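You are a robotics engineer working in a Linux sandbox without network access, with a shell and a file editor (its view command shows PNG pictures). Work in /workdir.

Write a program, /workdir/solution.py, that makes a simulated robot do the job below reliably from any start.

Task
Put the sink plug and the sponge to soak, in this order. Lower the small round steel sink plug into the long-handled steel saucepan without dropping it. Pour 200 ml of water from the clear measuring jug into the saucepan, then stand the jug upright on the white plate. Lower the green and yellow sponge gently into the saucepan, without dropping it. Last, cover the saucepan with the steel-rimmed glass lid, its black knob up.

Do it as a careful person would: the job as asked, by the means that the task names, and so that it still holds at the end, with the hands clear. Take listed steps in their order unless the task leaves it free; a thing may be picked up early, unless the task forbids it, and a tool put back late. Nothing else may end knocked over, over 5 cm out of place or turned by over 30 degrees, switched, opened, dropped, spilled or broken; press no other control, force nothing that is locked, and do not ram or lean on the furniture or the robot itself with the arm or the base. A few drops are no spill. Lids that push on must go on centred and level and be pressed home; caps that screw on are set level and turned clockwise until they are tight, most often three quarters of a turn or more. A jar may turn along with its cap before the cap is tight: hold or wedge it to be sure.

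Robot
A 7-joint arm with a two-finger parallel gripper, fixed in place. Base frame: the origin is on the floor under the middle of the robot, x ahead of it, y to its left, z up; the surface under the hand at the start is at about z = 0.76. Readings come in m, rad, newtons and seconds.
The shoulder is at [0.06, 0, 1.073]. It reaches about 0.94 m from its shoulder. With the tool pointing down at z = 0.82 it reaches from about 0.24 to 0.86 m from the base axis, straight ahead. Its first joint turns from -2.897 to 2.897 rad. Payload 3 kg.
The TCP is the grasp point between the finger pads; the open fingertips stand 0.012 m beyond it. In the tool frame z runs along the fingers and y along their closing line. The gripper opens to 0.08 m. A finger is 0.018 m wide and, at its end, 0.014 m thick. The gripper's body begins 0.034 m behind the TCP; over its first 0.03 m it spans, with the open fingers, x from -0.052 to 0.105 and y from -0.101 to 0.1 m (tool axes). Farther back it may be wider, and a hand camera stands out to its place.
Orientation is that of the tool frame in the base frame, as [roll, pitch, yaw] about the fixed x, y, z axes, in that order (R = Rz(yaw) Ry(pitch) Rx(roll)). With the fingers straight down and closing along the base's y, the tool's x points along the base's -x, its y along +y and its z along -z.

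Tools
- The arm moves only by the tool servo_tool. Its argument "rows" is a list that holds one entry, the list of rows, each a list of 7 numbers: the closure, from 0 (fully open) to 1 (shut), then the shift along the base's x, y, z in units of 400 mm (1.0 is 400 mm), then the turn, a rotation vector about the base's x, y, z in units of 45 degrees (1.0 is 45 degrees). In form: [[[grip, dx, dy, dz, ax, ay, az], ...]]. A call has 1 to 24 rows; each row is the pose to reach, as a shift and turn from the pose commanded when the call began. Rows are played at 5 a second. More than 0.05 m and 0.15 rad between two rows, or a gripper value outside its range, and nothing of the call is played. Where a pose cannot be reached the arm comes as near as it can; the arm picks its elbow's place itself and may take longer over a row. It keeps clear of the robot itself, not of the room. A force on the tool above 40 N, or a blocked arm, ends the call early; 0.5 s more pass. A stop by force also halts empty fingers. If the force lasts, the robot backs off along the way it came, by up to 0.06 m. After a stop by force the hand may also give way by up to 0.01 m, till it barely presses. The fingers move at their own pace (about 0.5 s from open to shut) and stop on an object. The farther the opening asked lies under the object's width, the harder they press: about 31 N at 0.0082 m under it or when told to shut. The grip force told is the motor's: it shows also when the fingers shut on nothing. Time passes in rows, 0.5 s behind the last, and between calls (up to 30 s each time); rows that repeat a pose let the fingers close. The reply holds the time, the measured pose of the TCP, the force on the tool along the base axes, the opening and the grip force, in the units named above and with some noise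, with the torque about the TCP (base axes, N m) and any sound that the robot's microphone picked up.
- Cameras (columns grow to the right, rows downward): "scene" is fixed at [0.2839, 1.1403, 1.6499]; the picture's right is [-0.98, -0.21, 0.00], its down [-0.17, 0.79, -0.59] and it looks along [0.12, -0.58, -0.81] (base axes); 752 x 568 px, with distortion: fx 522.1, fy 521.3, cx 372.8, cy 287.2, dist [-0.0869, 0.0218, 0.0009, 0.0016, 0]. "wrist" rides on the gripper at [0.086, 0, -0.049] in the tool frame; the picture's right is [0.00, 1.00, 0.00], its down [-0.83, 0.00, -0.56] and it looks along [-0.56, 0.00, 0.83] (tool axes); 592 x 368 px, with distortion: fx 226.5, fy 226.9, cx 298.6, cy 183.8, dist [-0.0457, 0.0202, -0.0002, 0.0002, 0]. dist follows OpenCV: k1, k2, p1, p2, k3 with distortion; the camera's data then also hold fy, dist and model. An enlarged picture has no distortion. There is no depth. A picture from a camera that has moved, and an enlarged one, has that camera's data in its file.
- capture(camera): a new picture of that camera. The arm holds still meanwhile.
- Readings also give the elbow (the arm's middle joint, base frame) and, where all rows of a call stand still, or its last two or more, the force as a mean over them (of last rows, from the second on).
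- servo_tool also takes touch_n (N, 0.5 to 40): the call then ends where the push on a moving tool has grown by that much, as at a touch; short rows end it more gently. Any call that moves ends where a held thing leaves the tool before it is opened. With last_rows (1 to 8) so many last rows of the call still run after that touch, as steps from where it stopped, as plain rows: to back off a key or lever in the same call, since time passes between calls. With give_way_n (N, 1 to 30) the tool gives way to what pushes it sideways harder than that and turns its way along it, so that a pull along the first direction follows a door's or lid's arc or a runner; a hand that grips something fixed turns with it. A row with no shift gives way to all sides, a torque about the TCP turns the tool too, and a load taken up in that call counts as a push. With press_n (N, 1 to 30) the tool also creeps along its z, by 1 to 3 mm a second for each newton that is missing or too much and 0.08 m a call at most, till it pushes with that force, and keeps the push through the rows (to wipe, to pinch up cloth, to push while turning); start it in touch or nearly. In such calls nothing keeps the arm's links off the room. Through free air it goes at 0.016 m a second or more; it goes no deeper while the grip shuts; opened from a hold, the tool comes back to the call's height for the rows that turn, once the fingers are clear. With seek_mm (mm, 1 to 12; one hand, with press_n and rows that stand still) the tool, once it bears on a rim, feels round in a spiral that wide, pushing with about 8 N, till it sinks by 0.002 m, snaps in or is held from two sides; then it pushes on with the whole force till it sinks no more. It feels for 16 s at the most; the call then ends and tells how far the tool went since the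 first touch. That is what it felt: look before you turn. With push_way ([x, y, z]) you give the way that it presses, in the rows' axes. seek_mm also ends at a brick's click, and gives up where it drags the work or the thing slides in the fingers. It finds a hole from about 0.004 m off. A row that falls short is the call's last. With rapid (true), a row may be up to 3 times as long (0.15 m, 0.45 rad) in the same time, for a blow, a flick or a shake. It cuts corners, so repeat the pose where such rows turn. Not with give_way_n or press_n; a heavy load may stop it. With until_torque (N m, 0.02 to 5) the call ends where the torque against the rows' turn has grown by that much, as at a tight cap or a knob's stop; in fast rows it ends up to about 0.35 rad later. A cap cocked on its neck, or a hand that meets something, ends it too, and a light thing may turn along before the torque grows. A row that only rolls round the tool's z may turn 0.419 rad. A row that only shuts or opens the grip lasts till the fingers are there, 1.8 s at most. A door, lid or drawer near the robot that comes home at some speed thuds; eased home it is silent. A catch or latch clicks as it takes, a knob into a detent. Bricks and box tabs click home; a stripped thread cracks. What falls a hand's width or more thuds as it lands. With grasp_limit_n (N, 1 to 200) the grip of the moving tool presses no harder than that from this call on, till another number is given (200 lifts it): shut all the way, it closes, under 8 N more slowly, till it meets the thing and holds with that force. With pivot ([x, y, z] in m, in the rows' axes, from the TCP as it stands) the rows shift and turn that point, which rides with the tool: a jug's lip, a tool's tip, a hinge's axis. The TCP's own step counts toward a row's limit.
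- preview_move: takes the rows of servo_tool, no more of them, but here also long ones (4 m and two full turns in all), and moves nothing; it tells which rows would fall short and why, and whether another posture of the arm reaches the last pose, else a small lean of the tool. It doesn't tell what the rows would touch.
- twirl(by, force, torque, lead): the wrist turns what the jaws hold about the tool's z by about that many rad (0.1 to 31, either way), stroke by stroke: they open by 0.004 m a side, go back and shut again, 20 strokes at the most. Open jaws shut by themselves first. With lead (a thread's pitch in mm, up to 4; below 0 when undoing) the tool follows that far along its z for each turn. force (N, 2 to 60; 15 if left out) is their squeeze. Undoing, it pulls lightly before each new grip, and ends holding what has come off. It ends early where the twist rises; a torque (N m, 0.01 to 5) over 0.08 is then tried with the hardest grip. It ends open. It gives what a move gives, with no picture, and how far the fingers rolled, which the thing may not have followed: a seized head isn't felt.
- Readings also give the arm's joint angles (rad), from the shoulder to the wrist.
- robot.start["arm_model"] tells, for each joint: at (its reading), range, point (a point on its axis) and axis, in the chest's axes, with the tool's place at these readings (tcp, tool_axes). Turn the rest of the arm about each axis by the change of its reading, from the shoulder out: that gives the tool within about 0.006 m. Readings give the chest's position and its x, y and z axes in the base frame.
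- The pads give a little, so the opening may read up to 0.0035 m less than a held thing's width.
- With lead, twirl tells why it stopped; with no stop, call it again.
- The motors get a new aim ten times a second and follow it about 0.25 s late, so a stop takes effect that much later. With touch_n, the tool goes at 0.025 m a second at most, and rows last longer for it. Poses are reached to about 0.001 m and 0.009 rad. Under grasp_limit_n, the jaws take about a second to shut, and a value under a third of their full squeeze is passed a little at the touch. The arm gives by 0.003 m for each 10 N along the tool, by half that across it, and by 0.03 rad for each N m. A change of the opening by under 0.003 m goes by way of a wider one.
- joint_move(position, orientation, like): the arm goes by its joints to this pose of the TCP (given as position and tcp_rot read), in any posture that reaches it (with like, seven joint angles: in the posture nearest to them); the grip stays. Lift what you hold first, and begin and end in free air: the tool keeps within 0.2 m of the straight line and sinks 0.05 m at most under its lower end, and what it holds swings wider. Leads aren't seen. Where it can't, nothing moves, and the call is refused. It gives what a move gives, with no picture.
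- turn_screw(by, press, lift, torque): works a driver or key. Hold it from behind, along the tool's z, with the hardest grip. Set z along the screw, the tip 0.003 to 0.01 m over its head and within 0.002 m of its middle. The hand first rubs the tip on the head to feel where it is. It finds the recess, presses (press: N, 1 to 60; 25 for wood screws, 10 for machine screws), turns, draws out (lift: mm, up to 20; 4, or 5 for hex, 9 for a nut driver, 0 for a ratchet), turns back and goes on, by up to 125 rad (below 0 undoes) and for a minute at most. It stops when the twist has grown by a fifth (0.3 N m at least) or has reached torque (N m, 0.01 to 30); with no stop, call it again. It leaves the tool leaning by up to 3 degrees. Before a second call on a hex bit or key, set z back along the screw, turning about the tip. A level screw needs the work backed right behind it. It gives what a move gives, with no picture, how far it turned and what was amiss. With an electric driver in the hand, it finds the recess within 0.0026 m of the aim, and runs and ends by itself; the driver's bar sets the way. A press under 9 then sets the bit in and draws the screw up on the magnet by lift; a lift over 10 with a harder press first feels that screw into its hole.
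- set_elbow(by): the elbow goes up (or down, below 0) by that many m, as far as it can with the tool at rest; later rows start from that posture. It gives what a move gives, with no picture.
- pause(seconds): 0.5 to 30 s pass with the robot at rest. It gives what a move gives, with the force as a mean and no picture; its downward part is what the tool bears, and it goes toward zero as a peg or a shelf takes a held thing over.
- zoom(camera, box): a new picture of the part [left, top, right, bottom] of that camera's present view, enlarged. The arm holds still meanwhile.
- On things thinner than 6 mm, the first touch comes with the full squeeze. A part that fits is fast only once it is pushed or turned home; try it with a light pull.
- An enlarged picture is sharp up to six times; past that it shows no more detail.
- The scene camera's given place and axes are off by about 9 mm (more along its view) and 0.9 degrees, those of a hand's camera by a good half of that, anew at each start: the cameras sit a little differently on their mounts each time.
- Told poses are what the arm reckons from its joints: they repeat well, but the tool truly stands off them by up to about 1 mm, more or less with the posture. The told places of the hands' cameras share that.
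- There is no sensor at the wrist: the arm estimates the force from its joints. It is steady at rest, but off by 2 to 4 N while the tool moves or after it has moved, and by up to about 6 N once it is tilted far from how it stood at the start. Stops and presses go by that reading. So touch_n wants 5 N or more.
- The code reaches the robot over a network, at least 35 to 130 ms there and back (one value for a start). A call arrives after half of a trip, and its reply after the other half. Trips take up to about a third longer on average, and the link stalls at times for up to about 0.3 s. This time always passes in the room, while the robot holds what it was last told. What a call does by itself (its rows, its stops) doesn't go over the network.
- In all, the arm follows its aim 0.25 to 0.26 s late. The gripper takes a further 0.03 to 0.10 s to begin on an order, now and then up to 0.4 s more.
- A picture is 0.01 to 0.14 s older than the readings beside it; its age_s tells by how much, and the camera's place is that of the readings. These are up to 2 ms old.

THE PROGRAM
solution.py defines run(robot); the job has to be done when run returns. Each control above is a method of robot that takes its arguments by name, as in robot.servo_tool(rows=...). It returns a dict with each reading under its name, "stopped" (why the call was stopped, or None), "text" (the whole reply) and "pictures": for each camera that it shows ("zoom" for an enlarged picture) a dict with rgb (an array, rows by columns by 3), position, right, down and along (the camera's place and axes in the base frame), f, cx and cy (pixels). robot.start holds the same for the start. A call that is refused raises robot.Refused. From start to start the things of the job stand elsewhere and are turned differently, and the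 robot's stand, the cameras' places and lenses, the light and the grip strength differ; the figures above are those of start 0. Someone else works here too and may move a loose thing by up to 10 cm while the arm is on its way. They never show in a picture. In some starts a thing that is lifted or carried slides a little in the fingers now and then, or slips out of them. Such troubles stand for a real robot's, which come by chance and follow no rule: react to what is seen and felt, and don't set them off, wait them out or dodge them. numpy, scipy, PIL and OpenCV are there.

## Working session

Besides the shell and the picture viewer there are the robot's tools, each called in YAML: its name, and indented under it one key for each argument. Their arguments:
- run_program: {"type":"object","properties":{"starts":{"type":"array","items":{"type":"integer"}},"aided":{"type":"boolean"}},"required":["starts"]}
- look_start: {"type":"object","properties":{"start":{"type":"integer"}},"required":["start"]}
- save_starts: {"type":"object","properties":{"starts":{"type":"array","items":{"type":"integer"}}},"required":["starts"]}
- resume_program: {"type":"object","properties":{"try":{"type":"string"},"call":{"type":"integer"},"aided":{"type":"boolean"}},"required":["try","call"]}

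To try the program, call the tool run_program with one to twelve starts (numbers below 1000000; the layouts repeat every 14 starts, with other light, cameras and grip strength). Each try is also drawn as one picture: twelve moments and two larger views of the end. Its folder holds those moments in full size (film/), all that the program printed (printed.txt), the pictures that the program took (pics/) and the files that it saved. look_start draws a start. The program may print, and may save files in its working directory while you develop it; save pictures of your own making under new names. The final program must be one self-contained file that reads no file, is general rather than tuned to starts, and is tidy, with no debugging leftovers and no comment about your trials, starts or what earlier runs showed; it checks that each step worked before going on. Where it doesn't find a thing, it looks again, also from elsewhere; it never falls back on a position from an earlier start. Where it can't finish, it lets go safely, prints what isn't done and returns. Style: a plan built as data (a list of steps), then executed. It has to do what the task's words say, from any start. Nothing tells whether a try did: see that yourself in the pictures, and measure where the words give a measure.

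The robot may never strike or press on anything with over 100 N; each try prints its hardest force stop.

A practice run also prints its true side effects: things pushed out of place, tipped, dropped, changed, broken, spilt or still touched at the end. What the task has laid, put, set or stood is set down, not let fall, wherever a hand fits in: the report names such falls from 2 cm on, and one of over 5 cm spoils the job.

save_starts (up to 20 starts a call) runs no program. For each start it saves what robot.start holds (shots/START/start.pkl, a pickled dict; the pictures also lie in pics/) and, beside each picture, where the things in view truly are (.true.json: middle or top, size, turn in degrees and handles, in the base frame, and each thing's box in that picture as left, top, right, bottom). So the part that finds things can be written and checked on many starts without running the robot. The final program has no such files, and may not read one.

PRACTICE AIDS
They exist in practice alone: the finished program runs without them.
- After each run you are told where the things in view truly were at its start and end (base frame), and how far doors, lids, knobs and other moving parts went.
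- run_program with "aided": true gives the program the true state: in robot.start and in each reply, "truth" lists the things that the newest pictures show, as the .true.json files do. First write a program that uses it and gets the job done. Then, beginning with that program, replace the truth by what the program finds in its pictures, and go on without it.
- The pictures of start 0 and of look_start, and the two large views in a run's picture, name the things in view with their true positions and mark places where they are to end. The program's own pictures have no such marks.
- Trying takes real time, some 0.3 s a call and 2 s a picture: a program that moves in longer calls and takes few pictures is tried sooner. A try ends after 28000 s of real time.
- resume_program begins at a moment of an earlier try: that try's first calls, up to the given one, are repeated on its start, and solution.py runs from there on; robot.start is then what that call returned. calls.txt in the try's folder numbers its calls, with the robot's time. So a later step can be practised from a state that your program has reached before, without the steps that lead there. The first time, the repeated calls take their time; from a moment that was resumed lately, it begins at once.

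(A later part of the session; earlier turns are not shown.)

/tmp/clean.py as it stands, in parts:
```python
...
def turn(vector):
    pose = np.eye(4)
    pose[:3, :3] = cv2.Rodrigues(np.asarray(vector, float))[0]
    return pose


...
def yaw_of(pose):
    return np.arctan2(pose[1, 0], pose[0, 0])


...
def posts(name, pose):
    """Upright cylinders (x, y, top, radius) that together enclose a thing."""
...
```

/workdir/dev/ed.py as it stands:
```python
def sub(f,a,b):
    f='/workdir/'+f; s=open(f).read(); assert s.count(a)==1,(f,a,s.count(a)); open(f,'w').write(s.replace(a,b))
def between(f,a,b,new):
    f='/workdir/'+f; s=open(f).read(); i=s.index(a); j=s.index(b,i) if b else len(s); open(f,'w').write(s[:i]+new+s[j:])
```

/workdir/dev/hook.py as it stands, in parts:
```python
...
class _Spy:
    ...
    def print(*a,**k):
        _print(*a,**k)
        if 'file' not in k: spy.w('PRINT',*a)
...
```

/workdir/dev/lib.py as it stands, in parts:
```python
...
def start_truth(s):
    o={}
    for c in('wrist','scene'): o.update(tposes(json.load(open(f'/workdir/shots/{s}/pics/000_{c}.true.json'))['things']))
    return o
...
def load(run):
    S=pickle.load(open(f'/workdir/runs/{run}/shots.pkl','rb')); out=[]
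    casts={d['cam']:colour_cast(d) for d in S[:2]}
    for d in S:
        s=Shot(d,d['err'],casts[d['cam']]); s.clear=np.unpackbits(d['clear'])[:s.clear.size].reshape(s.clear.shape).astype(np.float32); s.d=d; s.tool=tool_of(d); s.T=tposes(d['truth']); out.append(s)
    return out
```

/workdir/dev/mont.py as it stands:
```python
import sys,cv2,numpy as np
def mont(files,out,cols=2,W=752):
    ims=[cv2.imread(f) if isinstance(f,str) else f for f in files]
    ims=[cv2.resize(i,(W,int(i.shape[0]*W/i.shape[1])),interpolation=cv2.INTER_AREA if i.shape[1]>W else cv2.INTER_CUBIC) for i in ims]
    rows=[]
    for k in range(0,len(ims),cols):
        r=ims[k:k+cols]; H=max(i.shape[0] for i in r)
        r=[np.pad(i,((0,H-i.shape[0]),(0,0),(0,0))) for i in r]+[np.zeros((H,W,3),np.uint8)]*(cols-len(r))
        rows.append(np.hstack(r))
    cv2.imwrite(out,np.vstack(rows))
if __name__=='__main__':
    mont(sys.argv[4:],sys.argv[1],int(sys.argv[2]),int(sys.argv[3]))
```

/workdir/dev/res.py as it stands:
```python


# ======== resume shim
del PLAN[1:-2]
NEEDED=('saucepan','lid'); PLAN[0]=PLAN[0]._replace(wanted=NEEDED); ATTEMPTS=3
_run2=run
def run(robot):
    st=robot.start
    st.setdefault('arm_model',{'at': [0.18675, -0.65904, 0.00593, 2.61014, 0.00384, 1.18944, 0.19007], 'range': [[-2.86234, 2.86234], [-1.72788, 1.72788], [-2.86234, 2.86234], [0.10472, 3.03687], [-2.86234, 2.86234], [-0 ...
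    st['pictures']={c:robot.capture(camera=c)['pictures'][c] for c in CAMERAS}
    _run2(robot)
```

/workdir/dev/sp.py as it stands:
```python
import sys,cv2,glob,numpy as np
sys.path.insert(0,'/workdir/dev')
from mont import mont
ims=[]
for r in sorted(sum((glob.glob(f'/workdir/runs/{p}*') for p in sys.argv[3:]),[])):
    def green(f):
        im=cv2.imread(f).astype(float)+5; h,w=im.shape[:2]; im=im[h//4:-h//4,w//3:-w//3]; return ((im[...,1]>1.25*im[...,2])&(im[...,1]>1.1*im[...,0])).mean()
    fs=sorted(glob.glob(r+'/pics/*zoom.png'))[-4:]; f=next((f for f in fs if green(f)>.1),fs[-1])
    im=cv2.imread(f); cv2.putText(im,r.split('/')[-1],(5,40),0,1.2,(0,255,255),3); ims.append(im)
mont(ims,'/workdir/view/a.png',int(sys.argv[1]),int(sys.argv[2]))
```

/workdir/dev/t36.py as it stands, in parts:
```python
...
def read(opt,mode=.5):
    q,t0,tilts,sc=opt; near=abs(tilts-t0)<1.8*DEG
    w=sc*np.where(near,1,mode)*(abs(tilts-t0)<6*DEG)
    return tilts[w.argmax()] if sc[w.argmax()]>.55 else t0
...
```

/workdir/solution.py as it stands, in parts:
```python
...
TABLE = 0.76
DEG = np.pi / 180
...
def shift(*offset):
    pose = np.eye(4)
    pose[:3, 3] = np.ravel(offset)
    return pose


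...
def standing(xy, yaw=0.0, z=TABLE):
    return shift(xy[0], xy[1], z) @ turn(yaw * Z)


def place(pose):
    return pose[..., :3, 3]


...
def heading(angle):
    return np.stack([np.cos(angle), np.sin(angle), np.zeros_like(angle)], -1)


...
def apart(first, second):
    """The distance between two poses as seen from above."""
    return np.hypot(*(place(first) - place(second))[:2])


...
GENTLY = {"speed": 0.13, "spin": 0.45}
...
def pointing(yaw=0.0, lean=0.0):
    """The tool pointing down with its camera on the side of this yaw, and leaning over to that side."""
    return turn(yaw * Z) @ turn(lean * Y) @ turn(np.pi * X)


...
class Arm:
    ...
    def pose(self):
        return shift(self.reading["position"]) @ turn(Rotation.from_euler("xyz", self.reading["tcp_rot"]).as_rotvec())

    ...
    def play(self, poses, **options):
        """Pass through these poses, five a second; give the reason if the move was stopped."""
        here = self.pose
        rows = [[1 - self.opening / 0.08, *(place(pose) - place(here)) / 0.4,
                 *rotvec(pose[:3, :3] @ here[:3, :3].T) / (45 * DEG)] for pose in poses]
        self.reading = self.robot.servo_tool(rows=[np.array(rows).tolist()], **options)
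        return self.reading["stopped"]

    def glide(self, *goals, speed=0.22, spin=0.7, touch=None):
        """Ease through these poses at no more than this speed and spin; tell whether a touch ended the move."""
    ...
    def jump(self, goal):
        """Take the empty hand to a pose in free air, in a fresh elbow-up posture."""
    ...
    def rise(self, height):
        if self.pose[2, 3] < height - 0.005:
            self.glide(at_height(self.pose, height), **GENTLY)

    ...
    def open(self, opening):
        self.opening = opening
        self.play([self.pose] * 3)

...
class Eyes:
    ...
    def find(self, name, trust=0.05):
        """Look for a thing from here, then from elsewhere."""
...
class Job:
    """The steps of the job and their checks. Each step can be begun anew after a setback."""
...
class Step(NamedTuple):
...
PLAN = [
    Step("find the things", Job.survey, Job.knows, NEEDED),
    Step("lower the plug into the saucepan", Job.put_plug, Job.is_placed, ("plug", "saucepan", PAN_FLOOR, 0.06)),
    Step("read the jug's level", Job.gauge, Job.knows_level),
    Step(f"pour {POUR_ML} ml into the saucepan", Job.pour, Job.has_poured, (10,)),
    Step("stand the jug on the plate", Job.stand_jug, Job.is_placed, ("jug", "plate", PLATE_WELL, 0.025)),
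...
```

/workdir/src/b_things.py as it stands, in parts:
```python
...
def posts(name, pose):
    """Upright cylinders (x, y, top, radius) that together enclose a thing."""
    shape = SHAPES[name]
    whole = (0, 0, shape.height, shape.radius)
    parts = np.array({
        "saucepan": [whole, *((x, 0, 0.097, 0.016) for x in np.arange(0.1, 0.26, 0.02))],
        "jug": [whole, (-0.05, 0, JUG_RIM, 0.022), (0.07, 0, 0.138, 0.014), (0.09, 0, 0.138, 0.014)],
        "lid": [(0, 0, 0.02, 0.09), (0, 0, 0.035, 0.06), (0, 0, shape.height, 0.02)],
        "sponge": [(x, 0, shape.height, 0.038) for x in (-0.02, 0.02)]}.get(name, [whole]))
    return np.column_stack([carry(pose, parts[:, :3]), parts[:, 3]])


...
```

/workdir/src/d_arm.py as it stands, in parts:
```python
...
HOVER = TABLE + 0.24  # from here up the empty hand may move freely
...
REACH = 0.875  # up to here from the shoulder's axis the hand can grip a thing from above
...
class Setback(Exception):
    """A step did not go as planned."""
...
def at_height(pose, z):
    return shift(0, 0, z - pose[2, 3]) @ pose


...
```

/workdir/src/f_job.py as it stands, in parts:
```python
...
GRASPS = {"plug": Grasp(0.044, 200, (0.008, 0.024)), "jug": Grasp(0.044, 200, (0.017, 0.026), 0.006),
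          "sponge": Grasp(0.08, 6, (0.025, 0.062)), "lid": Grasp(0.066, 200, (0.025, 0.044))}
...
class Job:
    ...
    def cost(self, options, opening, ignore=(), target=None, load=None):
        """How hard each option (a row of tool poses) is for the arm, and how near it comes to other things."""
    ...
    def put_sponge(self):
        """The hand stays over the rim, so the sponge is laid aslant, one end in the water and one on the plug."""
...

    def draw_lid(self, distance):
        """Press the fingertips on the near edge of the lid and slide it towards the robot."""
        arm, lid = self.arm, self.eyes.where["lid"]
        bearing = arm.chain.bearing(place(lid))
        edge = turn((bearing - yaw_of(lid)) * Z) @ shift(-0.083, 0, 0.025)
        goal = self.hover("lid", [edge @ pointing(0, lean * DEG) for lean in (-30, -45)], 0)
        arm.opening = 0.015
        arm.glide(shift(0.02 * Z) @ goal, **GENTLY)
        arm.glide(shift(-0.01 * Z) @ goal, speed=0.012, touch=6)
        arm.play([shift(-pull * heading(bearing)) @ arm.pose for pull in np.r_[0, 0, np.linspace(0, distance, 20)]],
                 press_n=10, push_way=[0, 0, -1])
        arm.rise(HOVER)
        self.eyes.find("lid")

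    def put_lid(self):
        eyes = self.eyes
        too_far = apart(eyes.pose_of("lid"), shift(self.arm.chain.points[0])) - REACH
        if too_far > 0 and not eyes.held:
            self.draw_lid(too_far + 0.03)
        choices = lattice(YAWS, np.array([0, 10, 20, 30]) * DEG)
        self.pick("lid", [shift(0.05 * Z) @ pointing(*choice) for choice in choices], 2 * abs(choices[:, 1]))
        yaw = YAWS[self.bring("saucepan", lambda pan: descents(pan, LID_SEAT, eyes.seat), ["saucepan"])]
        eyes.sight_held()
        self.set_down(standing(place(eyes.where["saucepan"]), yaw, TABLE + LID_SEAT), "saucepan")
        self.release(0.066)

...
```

```bash
cd /workdir && awk '/STEP cover/{f=1} f' runs/035_start1019/log.txt | grep -v "shot " | head -52 | cut -c1-215 | sed 's/ q=\[.*\]//'
```

```text
STEP cover the saucepan with the lid [33s]
choose (., .) -> 1 cost 0.00 twist 180 [33s]
  #7 joint_move n= t=223.8 p=[0.8288, 0.3453, 1.0] rot=[3.14, -0.787, 0.424] F=[1.8, -0.8, 0.8] w=0.0658 0.0 
   search lid [5, 6] 0.05 <[0.9048, 0.3795, 0.76] yaw 0.7 tilt 0.0> q=0.96 err [0.8, -0.5, 0.0] true yaw -82.0 tilt 0
  #10 servo_tool n=13 t=227.5 p=[0.8297, 0.3452, 0.8048] rot=[-3.138, -0.784, 0.417] F=[0.6, -2.6, -0.3] w=0.0208 0.0 
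  #11 servo_tool n=20 t=231.0 p=[0.8282, 0.3455, 0.7874] rot=[-3.138, -0.784, 0.417] F=[-0.5, 0.9, 0.8] w=0.0148 0.0 stopped in row 14: the force on the tool changed b
  #12 servo_tool n=22 t=236.1 p=[0.7585, 0.3142, 0.775] rot=[3.139, -0.806, 0.422] F=[8.5, 1.7, 7.7] w=0.0147 0.1 
  #13 servo_tool n=14 t=239.5 p=[0.7551, 0.3128, 0.9956] rot=[3.14, -0.785, 0.424] F=[0.8, 0.0, -1.3] w=0.0148 0.1 
MOVED saucepan lid [0.904, 0.38, 0.789] -82.0 -> [0.896, 0.376, 0.789] -82.0 0
   search lid [7, 8] 0.05 <[0.8964, 0.3755, 0.76] yaw 0.8 tilt 0.0> q=0.96 err [0.4, -0.5, 0.0] true yaw -82.0 tilt 0
PRINT Setback in 'cover the saucepan with the lid': there is no safe way for the hand.
choose (., .) -> 1 cost 0.00 twist 180 [64s]
  #16 joint_move n= t=241.3 p=[0.8203, 0.3415, 1.0001] rot=[3.14, -0.784, 0.424] F=[0.9, -2.3, 0.2] w=0.0148 0.1 
   search lid [9, 10] 0.05 <[0.8966, 0.3757, 0.76] yaw 0.8 tilt 0.0> q=0.96 err [0.6, -0.3, 0.0] true yaw -82.0 tilt 0
  #19 servo_tool n=13 t=244.9 p=[0.8211, 0.3418, 0.8047] rot=[3.138, -0.785, 0.424] F=[-0.6, -1.4, -1.3] w=0.0148 0.0 
  #20 servo_tool n=20 t=248.4 p=[0.8209, 0.342, 0.7873] rot=[3.14, -0.785, 0.424] F=[-0.1, -1.8, 0.8] w=0.0148 0.0 stopped in row 14: the force on the tool changed by 
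  #21 servo_tool n=22 t=253.4 p=[0.7599, 0.3139, 0.7751] rot=[3.142, -0.801, 0.424] F=[10.3, 1.9, 11.2] w=0.0148 0.2 
  #22 servo_tool n=14 t=256.9 p=[0.7559, 0.3124, 0.9911] rot=[-3.138, -0.785, 0.419] F=[1.1, 0.7, -2.6] w=0.0148 0.1 
PRINT Setback in 'cover the saucepan with the lid': the arm did not reach its goal.
  #23 servo_tool n=2 t=257.9 p=[0.7558, 0.3127, 1.0004] rot=[-3.138, -0.785, 0.419] F=[2.5, -2.1, -0.3] w=0.0148 0.1 
choose (., .) -> 0 cost 0.00 twist 180 [79s]
  #24 joint_move n= t=259.6 p=[0.8206, 0.3415, 1.0] rot=[3.136, -0.524, 0.428] F=[0.5, -1.0, -1.1] w=0.0148 0.1 
   search lid [11, 12] 0.05 <[0.8945, 0.3747, 0.76] yaw 0.8 tilt 0.0> q=0.93 err [0.5, -0.3, 0.0] true yaw -82.0 tilt 0
  #27 servo_tool n=13 t=263.2 p=[0.8191, 0.3405, 0.8051] rot=[-3.138, -0.524, 0.419] F=[0.3, -2.9, -0.4] w=0.0148 0.1 
  #28 servo_tool n=20 t=266.8 p=[0.8187, 0.3408, 0.7864] rot=[-3.14, -0.522, 0.419] F=[-0.7, -1.3, 1.4] w=0.0147 0.1 stopped in row 15: the force on the tool changed by
  #29 servo_tool n=22 t=271.8 p=[0.7553, 0.3124, 0.7863] rot=[3.141, -0.534, 0.421] F=[3.9, 0.7, 10.2] w=0.0148 0.1 
  #30 servo_tool n=14 t=275.2 p=[0.7531, 0.3111, 0.9925] rot=[-3.138, -0.524, 0.417] F=[-0.1, -2.4, -1.7] w=0.0148 0.0 
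MOVED saucepan lid [0.894, 0.375, 0.789] -82.0 -> [0.835, 0.348, 0.789] -82.0 0
   search lid [13, 14] 0.05 <[0.8358, 0.348, 0.76] yaw 0.8 tilt 0.0> q=0.93 err [0.8, 0.0, 0.0] true yaw -82.0 tilt 0
choose (., .) -> 91 cost 1.05 twist 17 [96s]
  #33 joint_move n= t=280.0 p=[0.8357, 0.3483, 1.0001] rot=[3.14, 0.524, -2.431] F=[0.8, -1.1, 0.6] w=0.0148 0.0 
   search lid [15, 16] 0.05 <[0.8358, 0.3477, 0.76] yaw 0.8 tilt 0.0> q=0.96 err [0.8, -0.3, 0.0] true yaw -82.0 tilt 0
  #36 servo_tool n=7 t=282.4 p=[0.836, 0.3475, 0.8503] rot=[3.142, 0.525, -2.429] F=[-0.1, -1.5, -0.2] w=0.0663 0.1 
   search lid [17, 18] 0.15 <[0.8362, 0.3485, 0.76] yaw 3.2 tilt 0.0> q=0.81 err [1.2, 0.5, 0.0] true yaw -82.0 tilt 0
  #39 servo_tool n=3 t=285.1 p=[0.8361, 0.3473, 0.8096] rot=[3.142, 0.525, -2.429] F=[-0.2, -1.4, -0.1] w=0.0663 0.0 
  #40 servo_tool n=12 t=288.3 p=[0.8361, 0.3473, 0.8096] rot=[3.142, 0.525, -2.431] F=[0.5, -1.2, -0.5] w=0.0403 20.6 
  #41 servo_tool n=11 t=291.2 p=[0.8354, 0.348, 0.9743] rot=[3.142, 0.524, -2.431] F=[-0.2, -0.5, -4.7] w=0.0403 20.8 
choose (., .) -> 3 cost 0.00 twist 12 [111s]
  #42 servo_tool n=18 t=295.4 p=[0.402, 0.5496, 0.975] rot=[3.138, 0.517, -1.922] F=[0.9, -1.0, -4.0] w=0.0403 20.8 
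   SEAT lid [0.9, 0.2, -0.1] tilt 0 mine 0.5
   SEAT lid [0.9, 0.2, -0.1] tilt 0 mine 0.5
   search saucepan [19, 20] 0.05 <[0.4016, 0.5509, 0.76] yaw -1.0 tilt 0.0> q=0.66 err [1.6, -0.5, -0.5] true yaw 0.0 tilt 0
   SEAT lid [0.9, 0.2, -0.1] tilt 0 mine 0.5
   SEAT lid [0.9, 0.2, -0.1] tilt 0 mine 0.5
sight_held () -> None 0.68 sh21 <[0.402, 0.5493, 0.9255] yaw 29.8 tilt 0.7> grip <[-0.0002, -0.0002, 0.0495] yaw -140.0 tilt 149.6> err [1.0, 0.6, 0.5] true yaw -53.0 tilt 0 [119s]
  #47 servo_tool n=6 t=298.3 p=[0.4013, 0.5511, 0.9201] rot=[3.136, 0.536, -1.923] F=[0.6, -0.5, -3.1] w=0.0403 20.8 
   SEAT lid [0.4, 0.2, -0.6] tilt 1 mine 0.4
   SEAT lid [0.4, 0.2, -0.6] tilt 1 mine 0.4
   search saucepan [23, 24] 0.15 <[0.4014, 0.5507, 0.76] yaw -1.3 tilt 0.0> q=0.54 err [1.4, -1.2, -0.5] true yaw 0.0 tilt 0
  #50 servo_tool n=13 t=302.2 p=[0.4014, 0.5505, 0.9017] rot=[3.139, 0.529, -1.915] F=[0.8, 0.4, -2.8] w=0.0403 20.8 
  #51 servo_tool n=13 t=304.1 p=[0.4013, 0.5511, 0.8978] rot=[3.137, 0.534, -1.923] F=[1.2, -2.7, -0.6] w=0.0403 20.8 stopped in row 6: the force on the tool changed by as 
  #52 servo_tool n=3 t=305.7 p=[0.4012, 0.5511, 0.8978] rot=[3.137, 0.534, -1.923] F=[2.1, -1.1, -0.6] w=0.0663 0.1 
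```

```bash
cd /workdir && cat > dev/probe.py <<'EOF'


def probe(self):
    arm, lid = self.arm, self.eyes.where["lid"]
    bearing = arm.chain.bearing(place(lid))
    P=lambda r,z,l=-30: standing(place(self.eyes.where["lid"]),bearing) @ shift(-r, 0, z) @ pointing(0,l*DEG)
    arm.jump(P(.083,.24)); arm.opening=0.015
    for r,z in ((.04,.055),(.05,.05),(.06,.046),(.07,.04),(.076,.036),(.08,.034),(.084,.033),(.088,.033)):
        arm.glide(P(r,z),**GENTLY); arm.glide(P(r,.015),speed=.01,touch=6); print(r,round(arm.pose[2,3]-TABLE,4)); arm.glide(P(r,z),**GENTLY)
    for r,l,f in ((.06,-30,10),(.08,-45,20),(.08,-30,20),(.08,-45,10),(.07,-30,20),(.045,-30,10)):
        arm.glide(P(r,.055,l),**GENTLY); arm.glide(P(r,.015,l),speed=.012,touch=6); z0=arm.pose[2,3]; old=self.eyes.where['lid']
        arm.play([shift(-pull * heading(bearing)) @ arm.pose for pull in np.r_[0,0,0,0,0,0, np.linspace(0, .025, 10)]],press_n=f, push_way=[0, 0, -1])
        F=arm.reading['contact_force']; z1=arm.pose[2,3]
        try: arm.rise(TABLE+.04)
        except Setback as e: print(e)
        arm.rise(TABLE+.12)
        print(r,l,f,'dz %.4f'%(z1-z0),F,'moved %.4f'%apart(self.eyes.find('lid'),old))
    self.full_ml=1
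PLAN[-2]=Step('probe the lid now',probe,Job.knows_level)
EOF
cat src/*.py dev/probe.py dev/hook.py dev/res.py > solution.py
```

```text
(no output)
```

resume_program:
  try: "028_start1019"
  call: 111
  aided: true

```text
start 1019: the program ran to its end; ended at 356 s after 82 calls; force stops 0; side effects: none; picture: runs/036_start1019/film.png
truly, at the start (base frame, m): plug middle [0.412, 0.291, 0.773], turned -8.0 degrees; saucepan middle [0.483, 0.55, 0.809], turned 0.0 degrees; measuring jug middle [0.225, 0.57, 0.832], turned 0.0 degrees; side plate middle [0.25, 0.79, 0.77], turned 0.0 degrees; sponge middle [0.076, 0.395, 0.776]; saucepan lid middle [0.821, 0.361, 0.789], turned -80.0 degrees
truly, at the end (base frame, m): saucepan middle [0.483, 0.55, 0.809], turned 0.0 degrees; measuring jug middle [0.258, 0.779, 0.839], turned -50.0 degrees; side plate middle [0.25, 0.79, 0.77], turned 0.0 degrees; sponge middle [0.401, 0.543, 0.797]; saucepan lid middle [0.864, 0.363, 0.789], turned -82.0 degrees; dial middle [0.925, 0.57, 0.808], turned to 0.0 degrees (shut 0.0, open 355.0); big grinder jar lid middle [0.746, 0.571, 0.78], turned 20.0 degrees; kitchen timer middle [0.925, 0.57, 0.777], turned -10.0 degrees
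truly, parts that move: dial turns from 0 (shut) to 355 (open) degrees: 0 at the start, 0 to 0 on the way, 0 at the end; mixer speed dial turns from 0 (shut) to 120 (open) degrees: 0 at the start, 0 to 0 on the way, 0 at the end; mixer pulse button slides from 0 (shut) to 4 (open) mm: -0 at the start, -0 to -0 on the way, -0 at the end
0.04 0.0416
0.05 0.0381
0.06 0.0339
0.07 0.0304
0.076 0.028
0.08 0.0266
0.084 0.0263
0.088 0.0244
0.06 -30 10 dz -0.0071 [1.9, -0.1, 8.8] moved 0.0004
0.08 -45 20 dz -0.0133 [3.6, -1.0, 7.8] moved 0.0012
the arm did not reach its goal
0.08 -30 20 dz -0.0010 [5.6, 1.1, 21.9] moved 0.0198
0.08 -45 10 dz -0.0074 [1.6, -0.1, 2.3] moved 0.0073
the arm did not reach its goal
0.07 -30 20 dz -0.0047 [4.6, -0.6, 19.2] moved 0.0106
0.045 -30 10 dz -0.0069 [3.8, -0.5, 7.1] moved 0.0041
All steps are done.
```

```bash
cd /workdir && python - <<'EOF'
s=open('dev/probe.py').read()
s=s.replace("((.04,.055),(.05,.05),(.06,.046),(.07,.04),(.076,.036),(.08,.034),(.084,.033),(.088,.033))","()")
s=s.replace("((.06,-30,10),(.08,-45,20),(.08,-30,20),(.08,-45,10),(.07,-30,20),(.045,-30,10))","((.077,-30,12),(.079,-30,12),(.081,-30,12),(.083,-30,12),(.085,-30,12),(.079,-20,12),(.083,-20,12))")
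s=s.replace("0,0,0,0,0,0, np.linspace(0, .025, 10)","0,0,0,0, np.linspace(0, .025, 8)")
open('dev/probe.py','w').write(s)
EOF
cat src/*.py dev/probe.py dev/hook.py dev/res.py > solution.py
```

```text
(no output)
```

resume_program:
  try: "028_start1019"
  call: 111
  aided: true

```text
start 1019: the program ran to its end; ended at 328 s after 67 calls; force stops 0; side effects: none; picture: runs/037_start1019/film.png
truly, at the start (base frame, m): plug middle [0.412, 0.291, 0.773], turned -8.0 degrees; saucepan middle [0.483, 0.55, 0.809], turned 0.0 degrees; measuring jug middle [0.225, 0.57, 0.832], turned 0.0 degrees; side plate middle [0.25, 0.79, 0.77], turned 0.0 degrees; sponge middle [0.076, 0.395, 0.776]; saucepan lid middle [0.821, 0.361, 0.789], turned -80.0 degrees
truly, at the end (base frame, m): saucepan middle [0.483, 0.55, 0.809], turned 0.0 degrees; measuring jug middle [0.258, 0.779, 0.839], turned -50.0 degrees; side plate middle [0.25, 0.79, 0.77], turned 0.0 degrees; sponge middle [0.401, 0.543, 0.797]; saucepan lid middle [0.775, 0.322, 0.789], turned -83.0 degrees; big grinder jar lid middle [0.746, 0.571, 0.78], turned 20.0 degrees
truly, parts that move: dial turns from 0 (shut) to 355 (open) degrees: 0 at the start, 0 to 0 on the way, 0 at the end; mixer speed dial turns from 0 (shut) to 120 (open) degrees: 0 at the start, 0 to 0 on the way, 0 at the end; mixer pulse button slides from 0 (shut) to 4 (open) mm: -0 at the start, -0 to -0 on the way, -0 at the end
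the arm did not reach its goal
0.077 -30 12 dz -0.0018 [5.0, 0.3, 11.6] moved 0.0171
the arm did not reach its goal
0.079 -30 12 dz -0.0015 [0.9, -2.2, 11.3] moved 0.0181
the arm did not reach its goal
0.081 -30 12 dz -0.0009 [4.3, 0.1, 10.8] moved 0.0211
the arm did not reach its goal
0.083 -30 12 dz -0.0001 [5.0, 2.6, 11.6] moved 0.0230
the arm did not reach its goal
0.085 -30 12 dz -0.0002 [3.7, 0.6, 10.9] moved 0.0218
the arm did not reach its goal
0.079 -20 12 dz -0.0005 [4.1, 0.8, 9.5] moved 0.0191
the arm did not reach its goal
0.083 -20 12 dz -0.0003 [5.1, 1.2, 10.5] moved 0.0212
All steps are done.
```

```bash
cd /workdir/dev && python - <<'EOF'
from ed import *
between('src/f_job.py','    def draw_lid','    def put_lid','''    def draw_lid(self, distance):
        """Press the fingertips on the near side of the lid's flat rim and slide it towards the robot."""
        arm, lid = self.arm, self.eyes.where["lid"]
        bearing = arm.chain.bearing(place(lid))
        rim = turn((bearing - yaw_of(lid)) * Z) @ shift(-0.081, 0, 0.026) @ pointing(0, -30 * DEG)
        goal, arm.opening = self.hover("lid", [rim], 0), 0.015
        arm.glide(shift(0.02 * Z) @ goal, **GENTLY)
        arm.glide(shift(-0.01 * Z) @ goal, speed=0.012, touch=6)
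        pulls = distance * np.clip(np.linspace(-0.2, 1, 24), 0, 1)
        arm.play([shift(-pull * heading(bearing)) @ arm.pose for pull in pulls], press_n=12, push_way=[0, 0, -1])
        arm.play([shift(0.02 * Z) @ arm.pose] * 2)
        arm.rise(HOVER)
        self.eyes.find("lid")

''')
EOF
cat > t45.py <<'EOF'
from lib import *
from multiprocessing import Pool
from types import SimpleNamespace as NS
cv2.setNumThreads(1)
def one(s):
    r=NS(start=pickle.load(open(f'/workdir/shots/{s}/start.pkl','rb'))); job=Job(r); T0=start_truth(s); rng=np.random.default_rng(s); out=[]
    T0.setdefault('jar',T0['saucepan']@shift(-.345,.015,0))
    for name in('plug','lid','sponge','jug'):
        n=0; T=dict(T0)
        if name!='plug': del T['plug']
        if name in('sponge','lid'): T['jug']=standing(place(T['plate']),job.arm.chain.bearing(place(T['plate']))+np.pi)
        if name=='lid': T.pop('sponge')
        while n<{'plug':1,'lid':40,'sponge':12,'jug':1}[name]:
            p=shift(rng.uniform(.04,.1)*heading(rng.uniform(0,7))*(n>3))@T[name]; a=posts(name,p); b=np.concatenate([posts(k,v) for k,v in T.items() if k!=name])
            room=(np.linalg.norm(a[:,None,:2]-b[:,:2],axis=2)-a[:,None,3]-b[:,3]).min()
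            if room<.005: continue
            n+=1; job.eyes.where={**T,name:p}; side=(n%4)*90; job.offsets['plug']=.04*heading(job.arm.chain.bearing(place(T['saucepan']))+side*DEG)
            R=apart(p,shift(job.arm.chain.points[0]))
            def hover(nm,grips,dis):
                o=[[p@g,at_height(p@g,HOVER)]+([shift(-(R-REACH+.03)*heading(job.arm.chain.bearing(place(p))))@p@g] if len(grips)==1 else []) for g in grips]; c=job.cost(o,GRASPS[nm].opening,[nm])+dis
                out.append((name+('drag' if len(grips)==1 else str(side) if name=='sponge' else ''),s,c.min(),room,R)); raise Setback()
            job.hover=hover
            try: {'plug':job.put_plug,'lid':job.put_lid,'sponge':job.put_sponge,'jug':job.take_jug}[name]()
            except Setback: pass
    return out
if __name__=='__main__':
    R=sum(Pool(2).map(one,range(14)),[])
    for name in sorted({r[0] for r in R}):
        A=[r for r in R if r[0]==name]; print(name,len(A),'>4:',sum(r[2]>4 for r in A),*['%d:c%.0f room%.3f r%.3f;'%r[1:] for r in A if r[2]>7.7][:12])
EOF
time python t45.py
```

```text
Still running in the background as job /tmp/bash_jobs.1000/9efb038598e1 (pid 10670).
```

```bash
kill -- -$(cat /tmp/bash_jobs.1000/9efb038598e1/pid); cd /workdir/dev && sed -i 's/if room<.005: continue/if room<.005 and n>3: continue/' t45.py && time timeout 500 python t45.py
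```

```text
jug 14 >4: 0
lid 498 >4: 0
liddrag 62 >4: 0
plug 14 >4: 0
sponge0 42 >4: 22 1:c10 room0.117 r0.483; 1:c10 room0.149 r0.438; 1:c10 room0.032 r0.542; 12:c10 room0.152 r0.409; 12:c10 room0.167 r0.398; 12:c10 room0.105 r0.454;
sponge180 42 >4: 2 0:c19 room0.037 r0.580;
sponge270 42 >4: 1 6:c24 room0.034 r0.500;
sponge90 42 >4: 1 6:c23 room0.037 r0.497;
real	0m19.475s
user	0m33.418s
sys	0m0.207s
```

```bash
cd /workdir/dev && python - <<'EOF'
from ed import *
sub('src/b_things.py','(x, 0, 0.097, 0.016)','(x, 0, 0.078 + 0.08 * x, 0.016)')
EOF
timeout 500 python t45.py; cat > t52.py <<'EOF'
from lib import *
from multiprocessing import Pool
from types import SimpleNamespace as NS
cv2.setNumThreads(1)
def one(s):
    r=NS(start=pickle.load(open(f'/workdir/shots/{s}/start.pkl','rb'))); job=Job(r); T=start_truth(s); out=[]
    T.setdefault('jar',T['saucepan']@shift(-.345,.015,0)); del T['plug']
    T['jug']=standing(place(T['plate']),job.arm.chain.bearing(place(T['plate']))+np.pi); job.eyes.where=T; p=T['sponge']
    for side in range(0,360,15):
        job.offsets['plug']=.04*heading(job.arm.chain.bearing(place(T['saucepan']))+side*DEG)
        def hover(nm,grips,dis):
            o=[[p@g,at_height(p@g,HOVER)] for g in grips]; c=job.cost(o,GRASPS[nm].opening,[nm])+dis
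            out.append('%.0f%s'%(c.min(),' ,;'[c.argmin()%3])); raise Setback()
        job.hover=hover
        try: job.put_sponge()
        except Setback: pass
    return s,''.join(out)
if __name__=='__main__':
    for r in Pool(2).map(one,range(14)): print(*r)
EOF
timeout 500 python t52.py; rm -f ../view/a.png; python sp.py 3 500 028_
```

```text
jug 14 >4: 0
lid 498 >4: 0
liddrag 62 >4: 0
plug 14 >4: 0
sponge0 42 >4: 0
sponge180 42 >4: 2 0:c19 room0.037 r0.580;
sponge270 42 >4: 1 6:c24 room0.034 r0.500;
sponge90 42 >4: 1 6:c23 room0.037 r0.497;
0 2 3 2 0 0 0 0 0 0 0 0 0 0 0 2 3 2 0 0 0 0 0 0 0 
1 3 2 2 0 0 0 0 0 0 0 0 0 0 1 2 3 2 0 0 0 0 0 0 1 
2 3 4 3,2,1,1 1 1 1 1 1 1 1 1 3 3 3 1 1 1 1 1 1 1 
3 2 2 2 0 0 0 0 0 0 0 0 0 0 1 2 2 2 0 0 0 0 0 0 1 
4 3 3 3 1 1 1 1 1 1 1 1 1 1 1 3 3 3 1 1 1 1 1 1 1 
5 2 2 2 1 0 0 0 0 0 0 0 0 0 1 3 3 3 1 0 1 1 1 1 0 
6 3 4 3 1 1 1 1 1 1 1 1 1 1 1 4 4 4 1 1 1 1 1 1 1 
7 2 2 2 0 0 0 0 0 0 0 0 0 0 1 3 3 3 1 0 1 1 1 1 0 
8 3 3 3 1 0 0 0 0 0 0 0 0 0 0 3 3 3 1 0 1 1 1 0 0 
9 2 3 2 1 0 0 0 0 0 0 0 0 0 1 3 3 4 1 0 1 1 1 1 0 
10 3 3 3 1 0 0 0 0 0 0 0 0 0 1 3 3 3 1 0 1 1 1 0 1 
11 3 3 3 1 1 1 1 1 1 1 1 1 1 1 3 3 3 1 1 1 1 1 1 1 
12 3 2 2 0 0 0 0 0 0 0 0 0 0 1 2 3 2 0 0 0 0 0 0 1 
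13 2 3 2 1 0 0 0 0 0 0 0 0 0 1 3 3 3 1 0 1 1 1 1 0 
```

View /workdir/view/a.png

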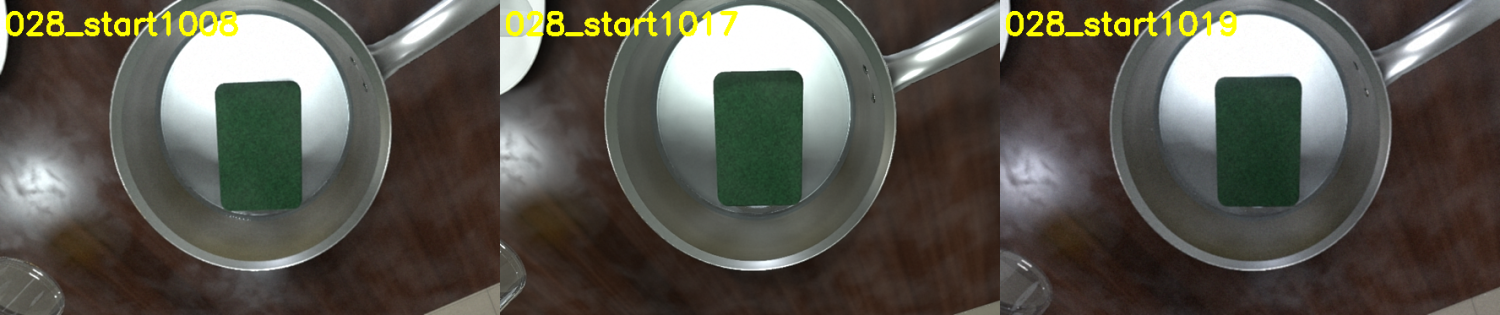

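```bash
cd /workdir && cat src/*.py dev/hook.py dev/res.py > solution.py
```

```text
(no output)
```

resume_program:
  try: "028_start1019"
  call: 111
  aided: true

```text
start 1019: the program ran to its end; ended at 273 s after 41 calls; force stops 0; side effects: none; picture: runs/038_start1019/film.png
truly, at the start (base frame, m): plug middle [0.412, 0.291, 0.773], turned -8.0 degrees; saucepan middle [0.483, 0.55, 0.809], turned 0.0 degrees; measuring jug middle [0.225, 0.57, 0.832], turned 0.0 degrees; side plate middle [0.25, 0.79, 0.77], turned 0.0 degrees; sponge middle [0.076, 0.395, 0.776]; saucepan lid middle [0.821, 0.361, 0.789], turned -80.0 degrees
truly, at the end (base frame, m): saucepan middle [0.483, 0.55, 0.809], turned 0.0 degrees; measuring jug middle [0.258, 0.779, 0.839], turned -50.0 degrees; side plate middle [0.25, 0.79, 0.77], turned 0.0 degrees; sponge middle [0.401, 0.543, 0.797]; saucepan lid middle [0.401, 0.55, 0.875], turned -52.0 degrees; storage jar lid middle [0.055, 0.565, 0.894], turned 12.0 degrees; big grinder jar middle [0.577, 0.8, 0.833], turned 0.0 degrees; storage jar middle [0.055, 0.565, 0.829], turned 12.0 degrees
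truly, parts that move: dial turns from 0 (shut) to 355 (open) degrees: 0 at the start, 0 to 0 on the way, 0 at the end; mixer speed dial turns from 0 (shut) to 120 (open) degrees: 0 at the start, 0 to 0 on the way, 0 at the end; mixer pulse button slides from 0 (shut) to 4 (open) mm: -0 at the start, -0 to -0 on the way, -0 at the end
All steps are done.
```

```bash
cd /workdir && cat dev/weigh2.py dev/scales.py; cat src/*.py dev/hook.py > solution.py
```

```text
# ======== practice only: weigh the jug before and after the pour
def weigh(job):
    arm,eyes=job.arm,job.eyes
    pan=eyes.where['saucepan']; y0=np.round(yaw_of(pan)/(15*DEG))*15*DEG
    goal=standing(place(pan),y0)@standing((-0.70,0.095),-40*DEG,0.0185)
    arm.swing(at_height(goal,CARRY)@np.linalg.inv(eyes.seat),**GENTLY)
    job.set_down(goal); arm.open(0.044); arm.pause(2)
    eyes.capture('wrist'); eyes.robot.shots[-1]['note']='scale'
    back=eyes.first_pose@np.linalg.inv(arm.pose)
    u,v=eyes.first['wrist'].project(carry(back@standing(place(pan),y0),np.array([[-0.70,-0.016,0.018]])))[0]
    u,v=np.clip(u,80,510),np.clip(v,50,316)
    cv2.imwrite(f'scale{job.n}.png',eyes.robot.zoom(camera='wrist',box=[int(u-80),int(v-50),int(u+80),int(v+50)])['pictures']['zoom']['rgb'][...,::-1]); job.n+=1
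    arm.shut(200); arm.glide(shift(0.15*Z)@arm.pose,**GENTLY)
Job.n=1
PLAN=[PLAN[0],PLAN[2],PLAN[3],Step('weigh the poured jug',lambda j:(j.take_jug(),weigh(j)),lambda j:j.n>1),PLAN[4],PLAN[-1]]
import sys,cv2,os,numpy as np
sys.path.insert(0,'/workdir/dev')
from mont import mont
ims=[]
for r in sys.argv[1:]:
    for k in(0,1):
        f=f'/workdir/runs/{r}/scale{k}.png'
        if not os.path.exists(f): continue
        im=cv2.imread(f); h,w=im.shape[:2]; im=cv2.warpAffine(im,cv2.getRotationMatrix2D((w/2,h/2),235,1),(w,h)); cv2.putText(im,f'{r[9:]} {k}',(5,60),0,2,(0,0,255),4); ims.append(im)
mont(ims,'/workdir/view/a.png',6,260)
```

run_program:
  starts: [1008,2018,2050,2069,2009,2003,2038,2033]
  aided: true

```text
start 1008: the program ran to its end; ended at 208 s after 130 calls; force stops 0; side effects: none; picture: runs/039_start1008/film.png
truly, at the start (base frame, m): plug middle [0.554, 0.335, 0.773], turned -164.0 degrees; saucepan middle [0.483, 0.6, 0.809], turned 0.0 degrees; measuring jug middle [0.171, 0.427, 0.832], turned 133.0 degrees; side plate middle [0.25, 0.84, 0.77], turned 0.0 degrees; sponge middle [0.443, 0.371, 0.776]; saucepan lid middle [0.753, 0.366, 0.789], turned -99.0 degrees; storage jar lid middle [0.055, 0.615, 0.894], turned 12.0 degrees
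truly, at the end (base frame, m): saucepan middle [0.483, 0.6, 0.809], turned 0.0 degrees; measuring jug middle [0.248, 0.826, 0.839], turned -100.0 degrees; side plate middle [0.25, 0.84, 0.77], turned 0.0 degrees; sponge middle [0.398, 0.589, 0.798]; saucepan lid middle [0.4, 0.6, 0.875], turned -68.0 degrees; storage jar lid middle [0.055, 0.615, 0.894], turned 12.0 degrees; big grinder jar middle [0.577, 0.85, 0.833], turned 0.0 degrees; storage jar middle [0.055, 0.615, 0.829], turned 12.0 degrees
truly, parts that move: kitchen scale tare button slides from 0 (shut) to 2 (open) mm: -0 at the start, -0 to -0 on the way, -0 at the end; dial turns from 0 (shut) to 355 (open) degrees: 0 at the start, 0 to 0 on the way, 0 at the end; mixer speed dial turns from 0 (shut) to 120 (open) degrees: 0 at the start, 0 to 0 on the way, 0 at the end; mixer pulse button slides from 0 (shut) to 4 (open) mm: -0 at the start, -0 to -0 on the way, -0 at the end
The jug holds about 301 ml.
Poured about 200 ml.
All steps are done.

start 2018: the program ran to its end; ended at 202 s after 131 calls; force stops 0; side effects: none; picture: runs/039_start2018/film.png
truly, at the start (base frame, m): plug middle [0.238, 0.295, 0.773], turned -5.0 degrees; saucepan middle [0.533, 0.55, 0.809], turned 0.0 degrees; measuring jug middle [0.275, 0.57, 0.832], turned 0.0 degrees; side plate middle [0.34, 0.76, 0.77], turned 179.0 degrees; sponge middle [0.133, 0.393, 0.776]; saucepan lid middle [0.863, 0.319, 0.789], turned -141.0 degrees; storage jar lid middle [0.105, 0.565, 0.894], turned 12.0 degrees; storage jar middle [0.105, 0.565, 0.829], turned 12.0 degrees; teaspoon middle [-0.07, 0.575, 0.767], turned 87.0 degrees; spoon middle [-0.005, 0.585, 0.769], turned 94.0 degrees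; kitchen scale tare button middle [-0.195, 0.534, 0.779], slid to -0.0 (shut 0.0, open 0.002); cashew bowl middle [-0.04, 0.725, 0.78], turned 0.0 degrees; kitchen scale middle [-0.25, 0.62, 0.769], turned 0.0 degrees; almond bowl middle [0.08, 0.765, 0.783], turned 0.0 degrees
truly, at the end (base frame, m): saucepan middle [0.533, 0.55, 0.809], turned 0.0 degrees; measuring jug middle [0.349, 0.746, 0.839], turned -61.0 degrees; side plate middle [0.34, 0.76, 0.77], turned 179.0 degrees; sponge middle [0.451, 0.544, 0.797]; saucepan lid middle [0.451, 0.551, 0.875], turned -111.0 degrees; storage jar lid middle [0.105, 0.565, 0.894], turned 12.0 degrees; big grinder jar middle [0.627, 0.8, 0.833], turned 0.0 degrees; storage jar middle [0.105, 0.565, 0.829], turned 12.0 degrees
truly, parts that move: kitchen scale tare button slides from 0 (shut) to 2 (open) mm: -0 at the start, -0 to -0 on the way, -0 at the end; dial turns from 0 (shut) to 355 (open) degrees: 0 at the start, 0 to 0 on the way, 0 at the end; mixer speed dial turns from 0 (shut) to 120 (open) degrees: 0 at the start, 0 to 0 on the way, 0 at the end; mixer pulse button slides from 0 (shut) to 4 (open) mm: -0 at the start, -0 to -0 on the way, -0 at the end
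The jug holds about 302 ml.
Poured about 200 ml.
All steps are done.

start 2050: the program ran to its end; ended at 197 s after 127 calls; force stops 0; side effects: none; picture: runs/039_start2050/film.png
truly, at the start (base frame, m): plug middle [0.232, 0.488, 0.773], turned -80.0 degrees; saucepan middle [0.483, 0.6, 0.809], turned 0.0 degrees; measuring jug middle [0.225, 0.62, 0.832], turned 0.0 degrees; side plate middle [0.284, 0.824, 0.77], turned -106.0 degrees; sponge middle [0.051, 0.476, 0.776]; saucepan lid middle [0.678, 0.395, 0.789], turned -93.0 degrees; storage jar lid middle [0.055, 0.615, 0.894], turned 12.0 degrees; storage jar middle [0.055, 0.615, 0.829], turned 12.0 degrees
truly, at the end (base frame, m): saucepan middle [0.483, 0.6, 0.809], turned 0.0 degrees; measuring jug middle [0.285, 0.81, 0.839], turned -88.0 degrees; side plate middle [0.284, 0.824, 0.77], turned -106.0 degrees; sponge middle [0.401, 0.593, 0.797]; saucepan lid middle [0.4, 0.6, 0.875], turned -63.0 degrees; storage jar lid middle [0.055, 0.615, 0.894], turned 12.0 degrees; big grinder jar middle [0.577, 0.85, 0.833], turned 0.0 degrees; storage jar middle [0.055, 0.615, 0.829], turned 12.0 degrees
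truly, parts that move: kitchen scale tare button slides from 0 (shut) to 2 (open) mm: -0 at the start, -0 to -0 on the way, -0 at the end; mixer speed dial turns from 0 (shut) to 120 (open) degrees: 0 at the start, 0 to 0 on the way, 0 at the end
The jug holds about 302 ml.
Poured about 201 ml.
All steps are done.

start 2069: the program ran to its end; ended at 198 s after 126 calls; force stops 0; side effects: none; picture: runs/039_start2069/film.png
truly, at the start (base frame, m): plug middle [0.412, 0.291, 0.773], turned -8.0 degrees; saucepan middle [0.483, 0.55, 0.809], turned 0.0 degrees; measuring jug middle [0.225, 0.57, 0.832], turned 0.0 degrees; side plate middle [0.25, 0.79, 0.77], turned 0.0 degrees; sponge middle [0.076, 0.395, 0.776]; saucepan lid middle [0.821, 0.361, 0.789], turned -80.0 degrees; storage jar lid middle [0.055, 0.565, 0.894], turned 12.0 degrees; storage jar middle [0.055, 0.565, 0.829], turned 12.0 degrees; spoon middle [-0.055, 0.585, 0.769], turned 94.0 degrees; teaspoon middle [-0.12, 0.575, 0.767], turned 87.0 degrees
truly, at the end (base frame, m): saucepan middle [0.483, 0.55, 0.809], turned 0.0 degrees; measuring jug middle [0.26, 0.778, 0.839], turned -49.0 degrees; side plate middle [0.25, 0.79, 0.77], turned 0.0 degrees; sponge middle [0.4, 0.542, 0.797]; saucepan lid middle [0.401, 0.55, 0.875], turned -51.0 degrees; storage jar lid middle [0.055, 0.565, 0.894], turned 12.0 degrees; big grinder jar middle [0.577, 0.8, 0.833], turned 0.0 degrees; storage jar middle [0.055, 0.565, 0.829], turned 12.0 degrees
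truly, parts that move: kitchen scale tare button slides from 0 (shut) to 2 (open) mm: -0 at the start, -0 to -0 on the way, -0 at the end; dial turns from 0 (shut) to 355 (open) degrees: 0 at the start, 0 to 0 on the way, 0 at the end; small grinder jar beater turns from 0 (shut) to 360 (open) degrees: -0 at the start, -0 to -0 on the way, -0 at the end; mixer speed dial turns from 0 (shut) to 120 (open) degrees: 0 at the start, 0 to 0 on the way, 0 at the end; mixer pulse button slides from 0 (shut) to 4 (open) mm: -0 at the start, -0 to -0 on the way, -0 at the end
The jug holds about 302 ml.
Poured about 196 ml.
All steps are done.

start 2009: the program ran to its end; ended at 206 s after 127 calls; force stops 0; side effects: none; picture: runs/039_start2009/film.png
truly, at the start (base frame, m): plug middle [0.384, 0.385, 0.773], turned 173.0 degrees; saucepan middle [0.483, 0.55, 0.809], turned 0.0 degrees; measuring jug middle [0.225, 0.57, 0.832], turned 0.0 degrees; side plate middle [0.222, 0.777, 0.77], turned 178.0 degrees; sponge middle [0.252, 0.37, 0.776]; saucepan lid middle [0.599, 0.348, 0.789], turned -96.0 degrees
truly, at the end (base frame, m): saucepan middle [0.483, 0.55, 0.809], turned 0.0 degrees; measuring jug middle [0.234, 0.768, 0.839], turned -40.0 degrees; side plate middle [0.222, 0.777, 0.77], turned 178.0 degrees; sponge middle [0.401, 0.542, 0.797]; saucepan lid middle [0.4, 0.55, 0.875], turned -76.0 degrees; storage jar lid middle [0.055, 0.565, 0.894], turned 12.0 degrees; big grinder jar middle [0.577, 0.8, 0.833], turned 0.0 degrees; storage jar middle [0.055, 0.565, 0.829], turned 12.0 degrees
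truly, parts that move: dial turns from 0 (shut) to 355 (open) degrees: 0 at the start, 0 to 0 on the way, 0 at the end; mixer speed dial turns from 0 (shut) to 120 (open) degrees: 0 at the start, 0 to 0 on the way, 0 at the end
The jug holds about 301 ml.
Poured about 203 ml.
All steps are done.

start 2003: the program ran to its end; ended at 202 s after 132 calls; force stops 0; side effects: none; picture: runs/039_start2003/film.png
truly, at the start (base frame, m): plug middle [0.259, 0.393, 0.773], turned -33.0 degrees; saucepan middle [0.433, 0.65, 0.809], turned 0.0 degrees; measuring jug middle [0.175, 0.67, 0.832], turned 0.0 degrees; side plate middle [0.298, 0.875, 0.77], turned -76.0 degrees; sponge middle [0.108, 0.481, 0.776]; saucepan lid middle [0.555, 0.419, 0.789], turned 88.0 degrees
truly, at the end (base frame, m): saucepan middle [0.433, 0.65, 0.809], turned 0.0 degrees; measuring jug middle [0.301, 0.861, 0.839], turned -80.0 degrees; side plate middle [0.298, 0.875, 0.77], turned -76.0 degrees; sponge middle [0.35, 0.641, 0.798]; saucepan lid middle [0.35, 0.65, 0.875], turned 110.0 degrees; storage jar lid middle [0.005, 0.665, 0.894], turned 12.0 degrees; big grinder jar middle [0.527, 0.9, 0.833], turned 0.0 degrees; storage jar middle [0.005, 0.665, 0.829], turned 12.0 degrees
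truly, parts that move: dial turns from 0 (shut) to 355 (open) degrees: 0 at the start, 0 to 0 on the way, 0 at the end
The jug holds about 294 ml.
Poured about 198 ml.
All steps are done.

start 2038: the program ran to its end; ended at 198 s after 131 calls; force stops 0; side effects: none; picture: runs/039_start2038/film.png
truly, at the start (base frame, m): plug middle [0.348, -0.471, 0.773], turned 23.0 degrees; saucepan middle [0.6, -0.433, 0.809], turned -90.0 degrees; measuring jug middle [0.62, -0.175, 0.832], turned -90.0 degrees; side plate middle [0.811, -0.235, 0.77], turned 92.0 degrees; sponge middle [0.314, -0.225, 0.776]; saucepan lid middle [0.352, -0.754, 0.789], turned 4.0 degrees
truly, at the end (base frame, m): plug middle [0.56, -0.328, 0.778], turned 43.0 degrees; saucepan middle [0.6, -0.433, 0.809], turned -90.0 degrees; measuring jug middle [0.801, -0.247, 0.839], turned -129.0 degrees; side plate middle [0.811, -0.235, 0.77], turned 92.0 degrees; sponge middle [0.594, -0.347, 0.797]; saucepan lid middle [0.6, -0.35, 0.875], turned 44.0 degrees; storage jar lid middle [0.615, -0.005, 0.894], turned -78.0 degrees; big grinder jar middle [0.85, -0.527, 0.833], turned -90.0 degrees; storage jar middle [0.615, -0.005, 0.829], turned -78.0 degrees
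truly, parts that move: dial turns from 0 (shut) to 355 (open) degrees: 0 at the start, 0 to 0 on the way, 0 at the end; mixer speed dial turns from 0 (shut) to 120 (open) degrees: 0 at the start, 0 to 0 on the way, 0 at the end; mixer pulse button slides from 0 (shut) to 4 (open) mm: -0 at the start, -0 to -0 on the way, -0 at the end
The jug holds about 299 ml.
Poured about 199 ml.
All steps are done.

start 2033: the program ran to its end; ended at 202 s after 127 calls; force stops 0; side effects: none; picture: runs/039_start2033/film.png
truly, at the start (base frame, m): plug middle [0.248, 0.383, 0.773], turned 80.0 degrees; saucepan middle [0.483, 0.65, 0.809], turned 0.0 degrees; measuring jug middle [0.209, 0.618, 0.832], turned -95.0 degrees; side plate middle [0.209, 0.887, 0.77], turned 87.0 degrees; sponge middle [0.078, 0.441, 0.776]; saucepan lid middle [0.643, 0.413, 0.789], turned -79.0 degrees; storage jar lid middle [0.055, 0.665, 0.894], turned 12.0 degrees; storage jar middle [0.055, 0.665, 0.829], turned 12.0 degrees; spoon middle [-0.055, 0.685, 0.769], turned 94.0 degrees; teaspoon middle [-0.12, 0.675, 0.767], turned 87.0 degrees; kitchen scale tare button middle [-0.245, 0.634, 0.779], slid to -0.0 (shut 0.0, open 0.002)
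truly, at the end (base frame, m): saucepan middle [0.483, 0.65, 0.809], turned 0.0 degrees; measuring jug middle [0.207, 0.873, 0.839], turned -91.0 degrees; side plate middle [0.209, 0.887, 0.77], turned 87.0 degrees; sponge middle [0.399, 0.643, 0.796]; saucepan lid middle [0.399, 0.649, 0.876], turned -45.0 degrees; storage jar lid middle [0.055, 0.665, 0.894], turned 12.0 degrees; big grinder jar middle [0.577, 0.9, 0.833], turned 0.0 degrees; storage jar middle [0.055, 0.665, 0.829], turned 12.0 degrees
truly, parts that move: kitchen scale tare button slides from 0 (shut) to 2 (open) mm: -0 at the start, -0 to -0 on the way, -0 at the end; dial turns from 0 (shut) to 355 (open) degrees: 0 at the start, 0 to 0 on the way, 0 at the end; mixer speed dial turns from 0 (shut) to 120 (open) degrees: 0 at the start, 0 to 0 on the way, 0 at the end
The jug holds about 300 ml.
Poured about 196 ml.
All steps are done.
```

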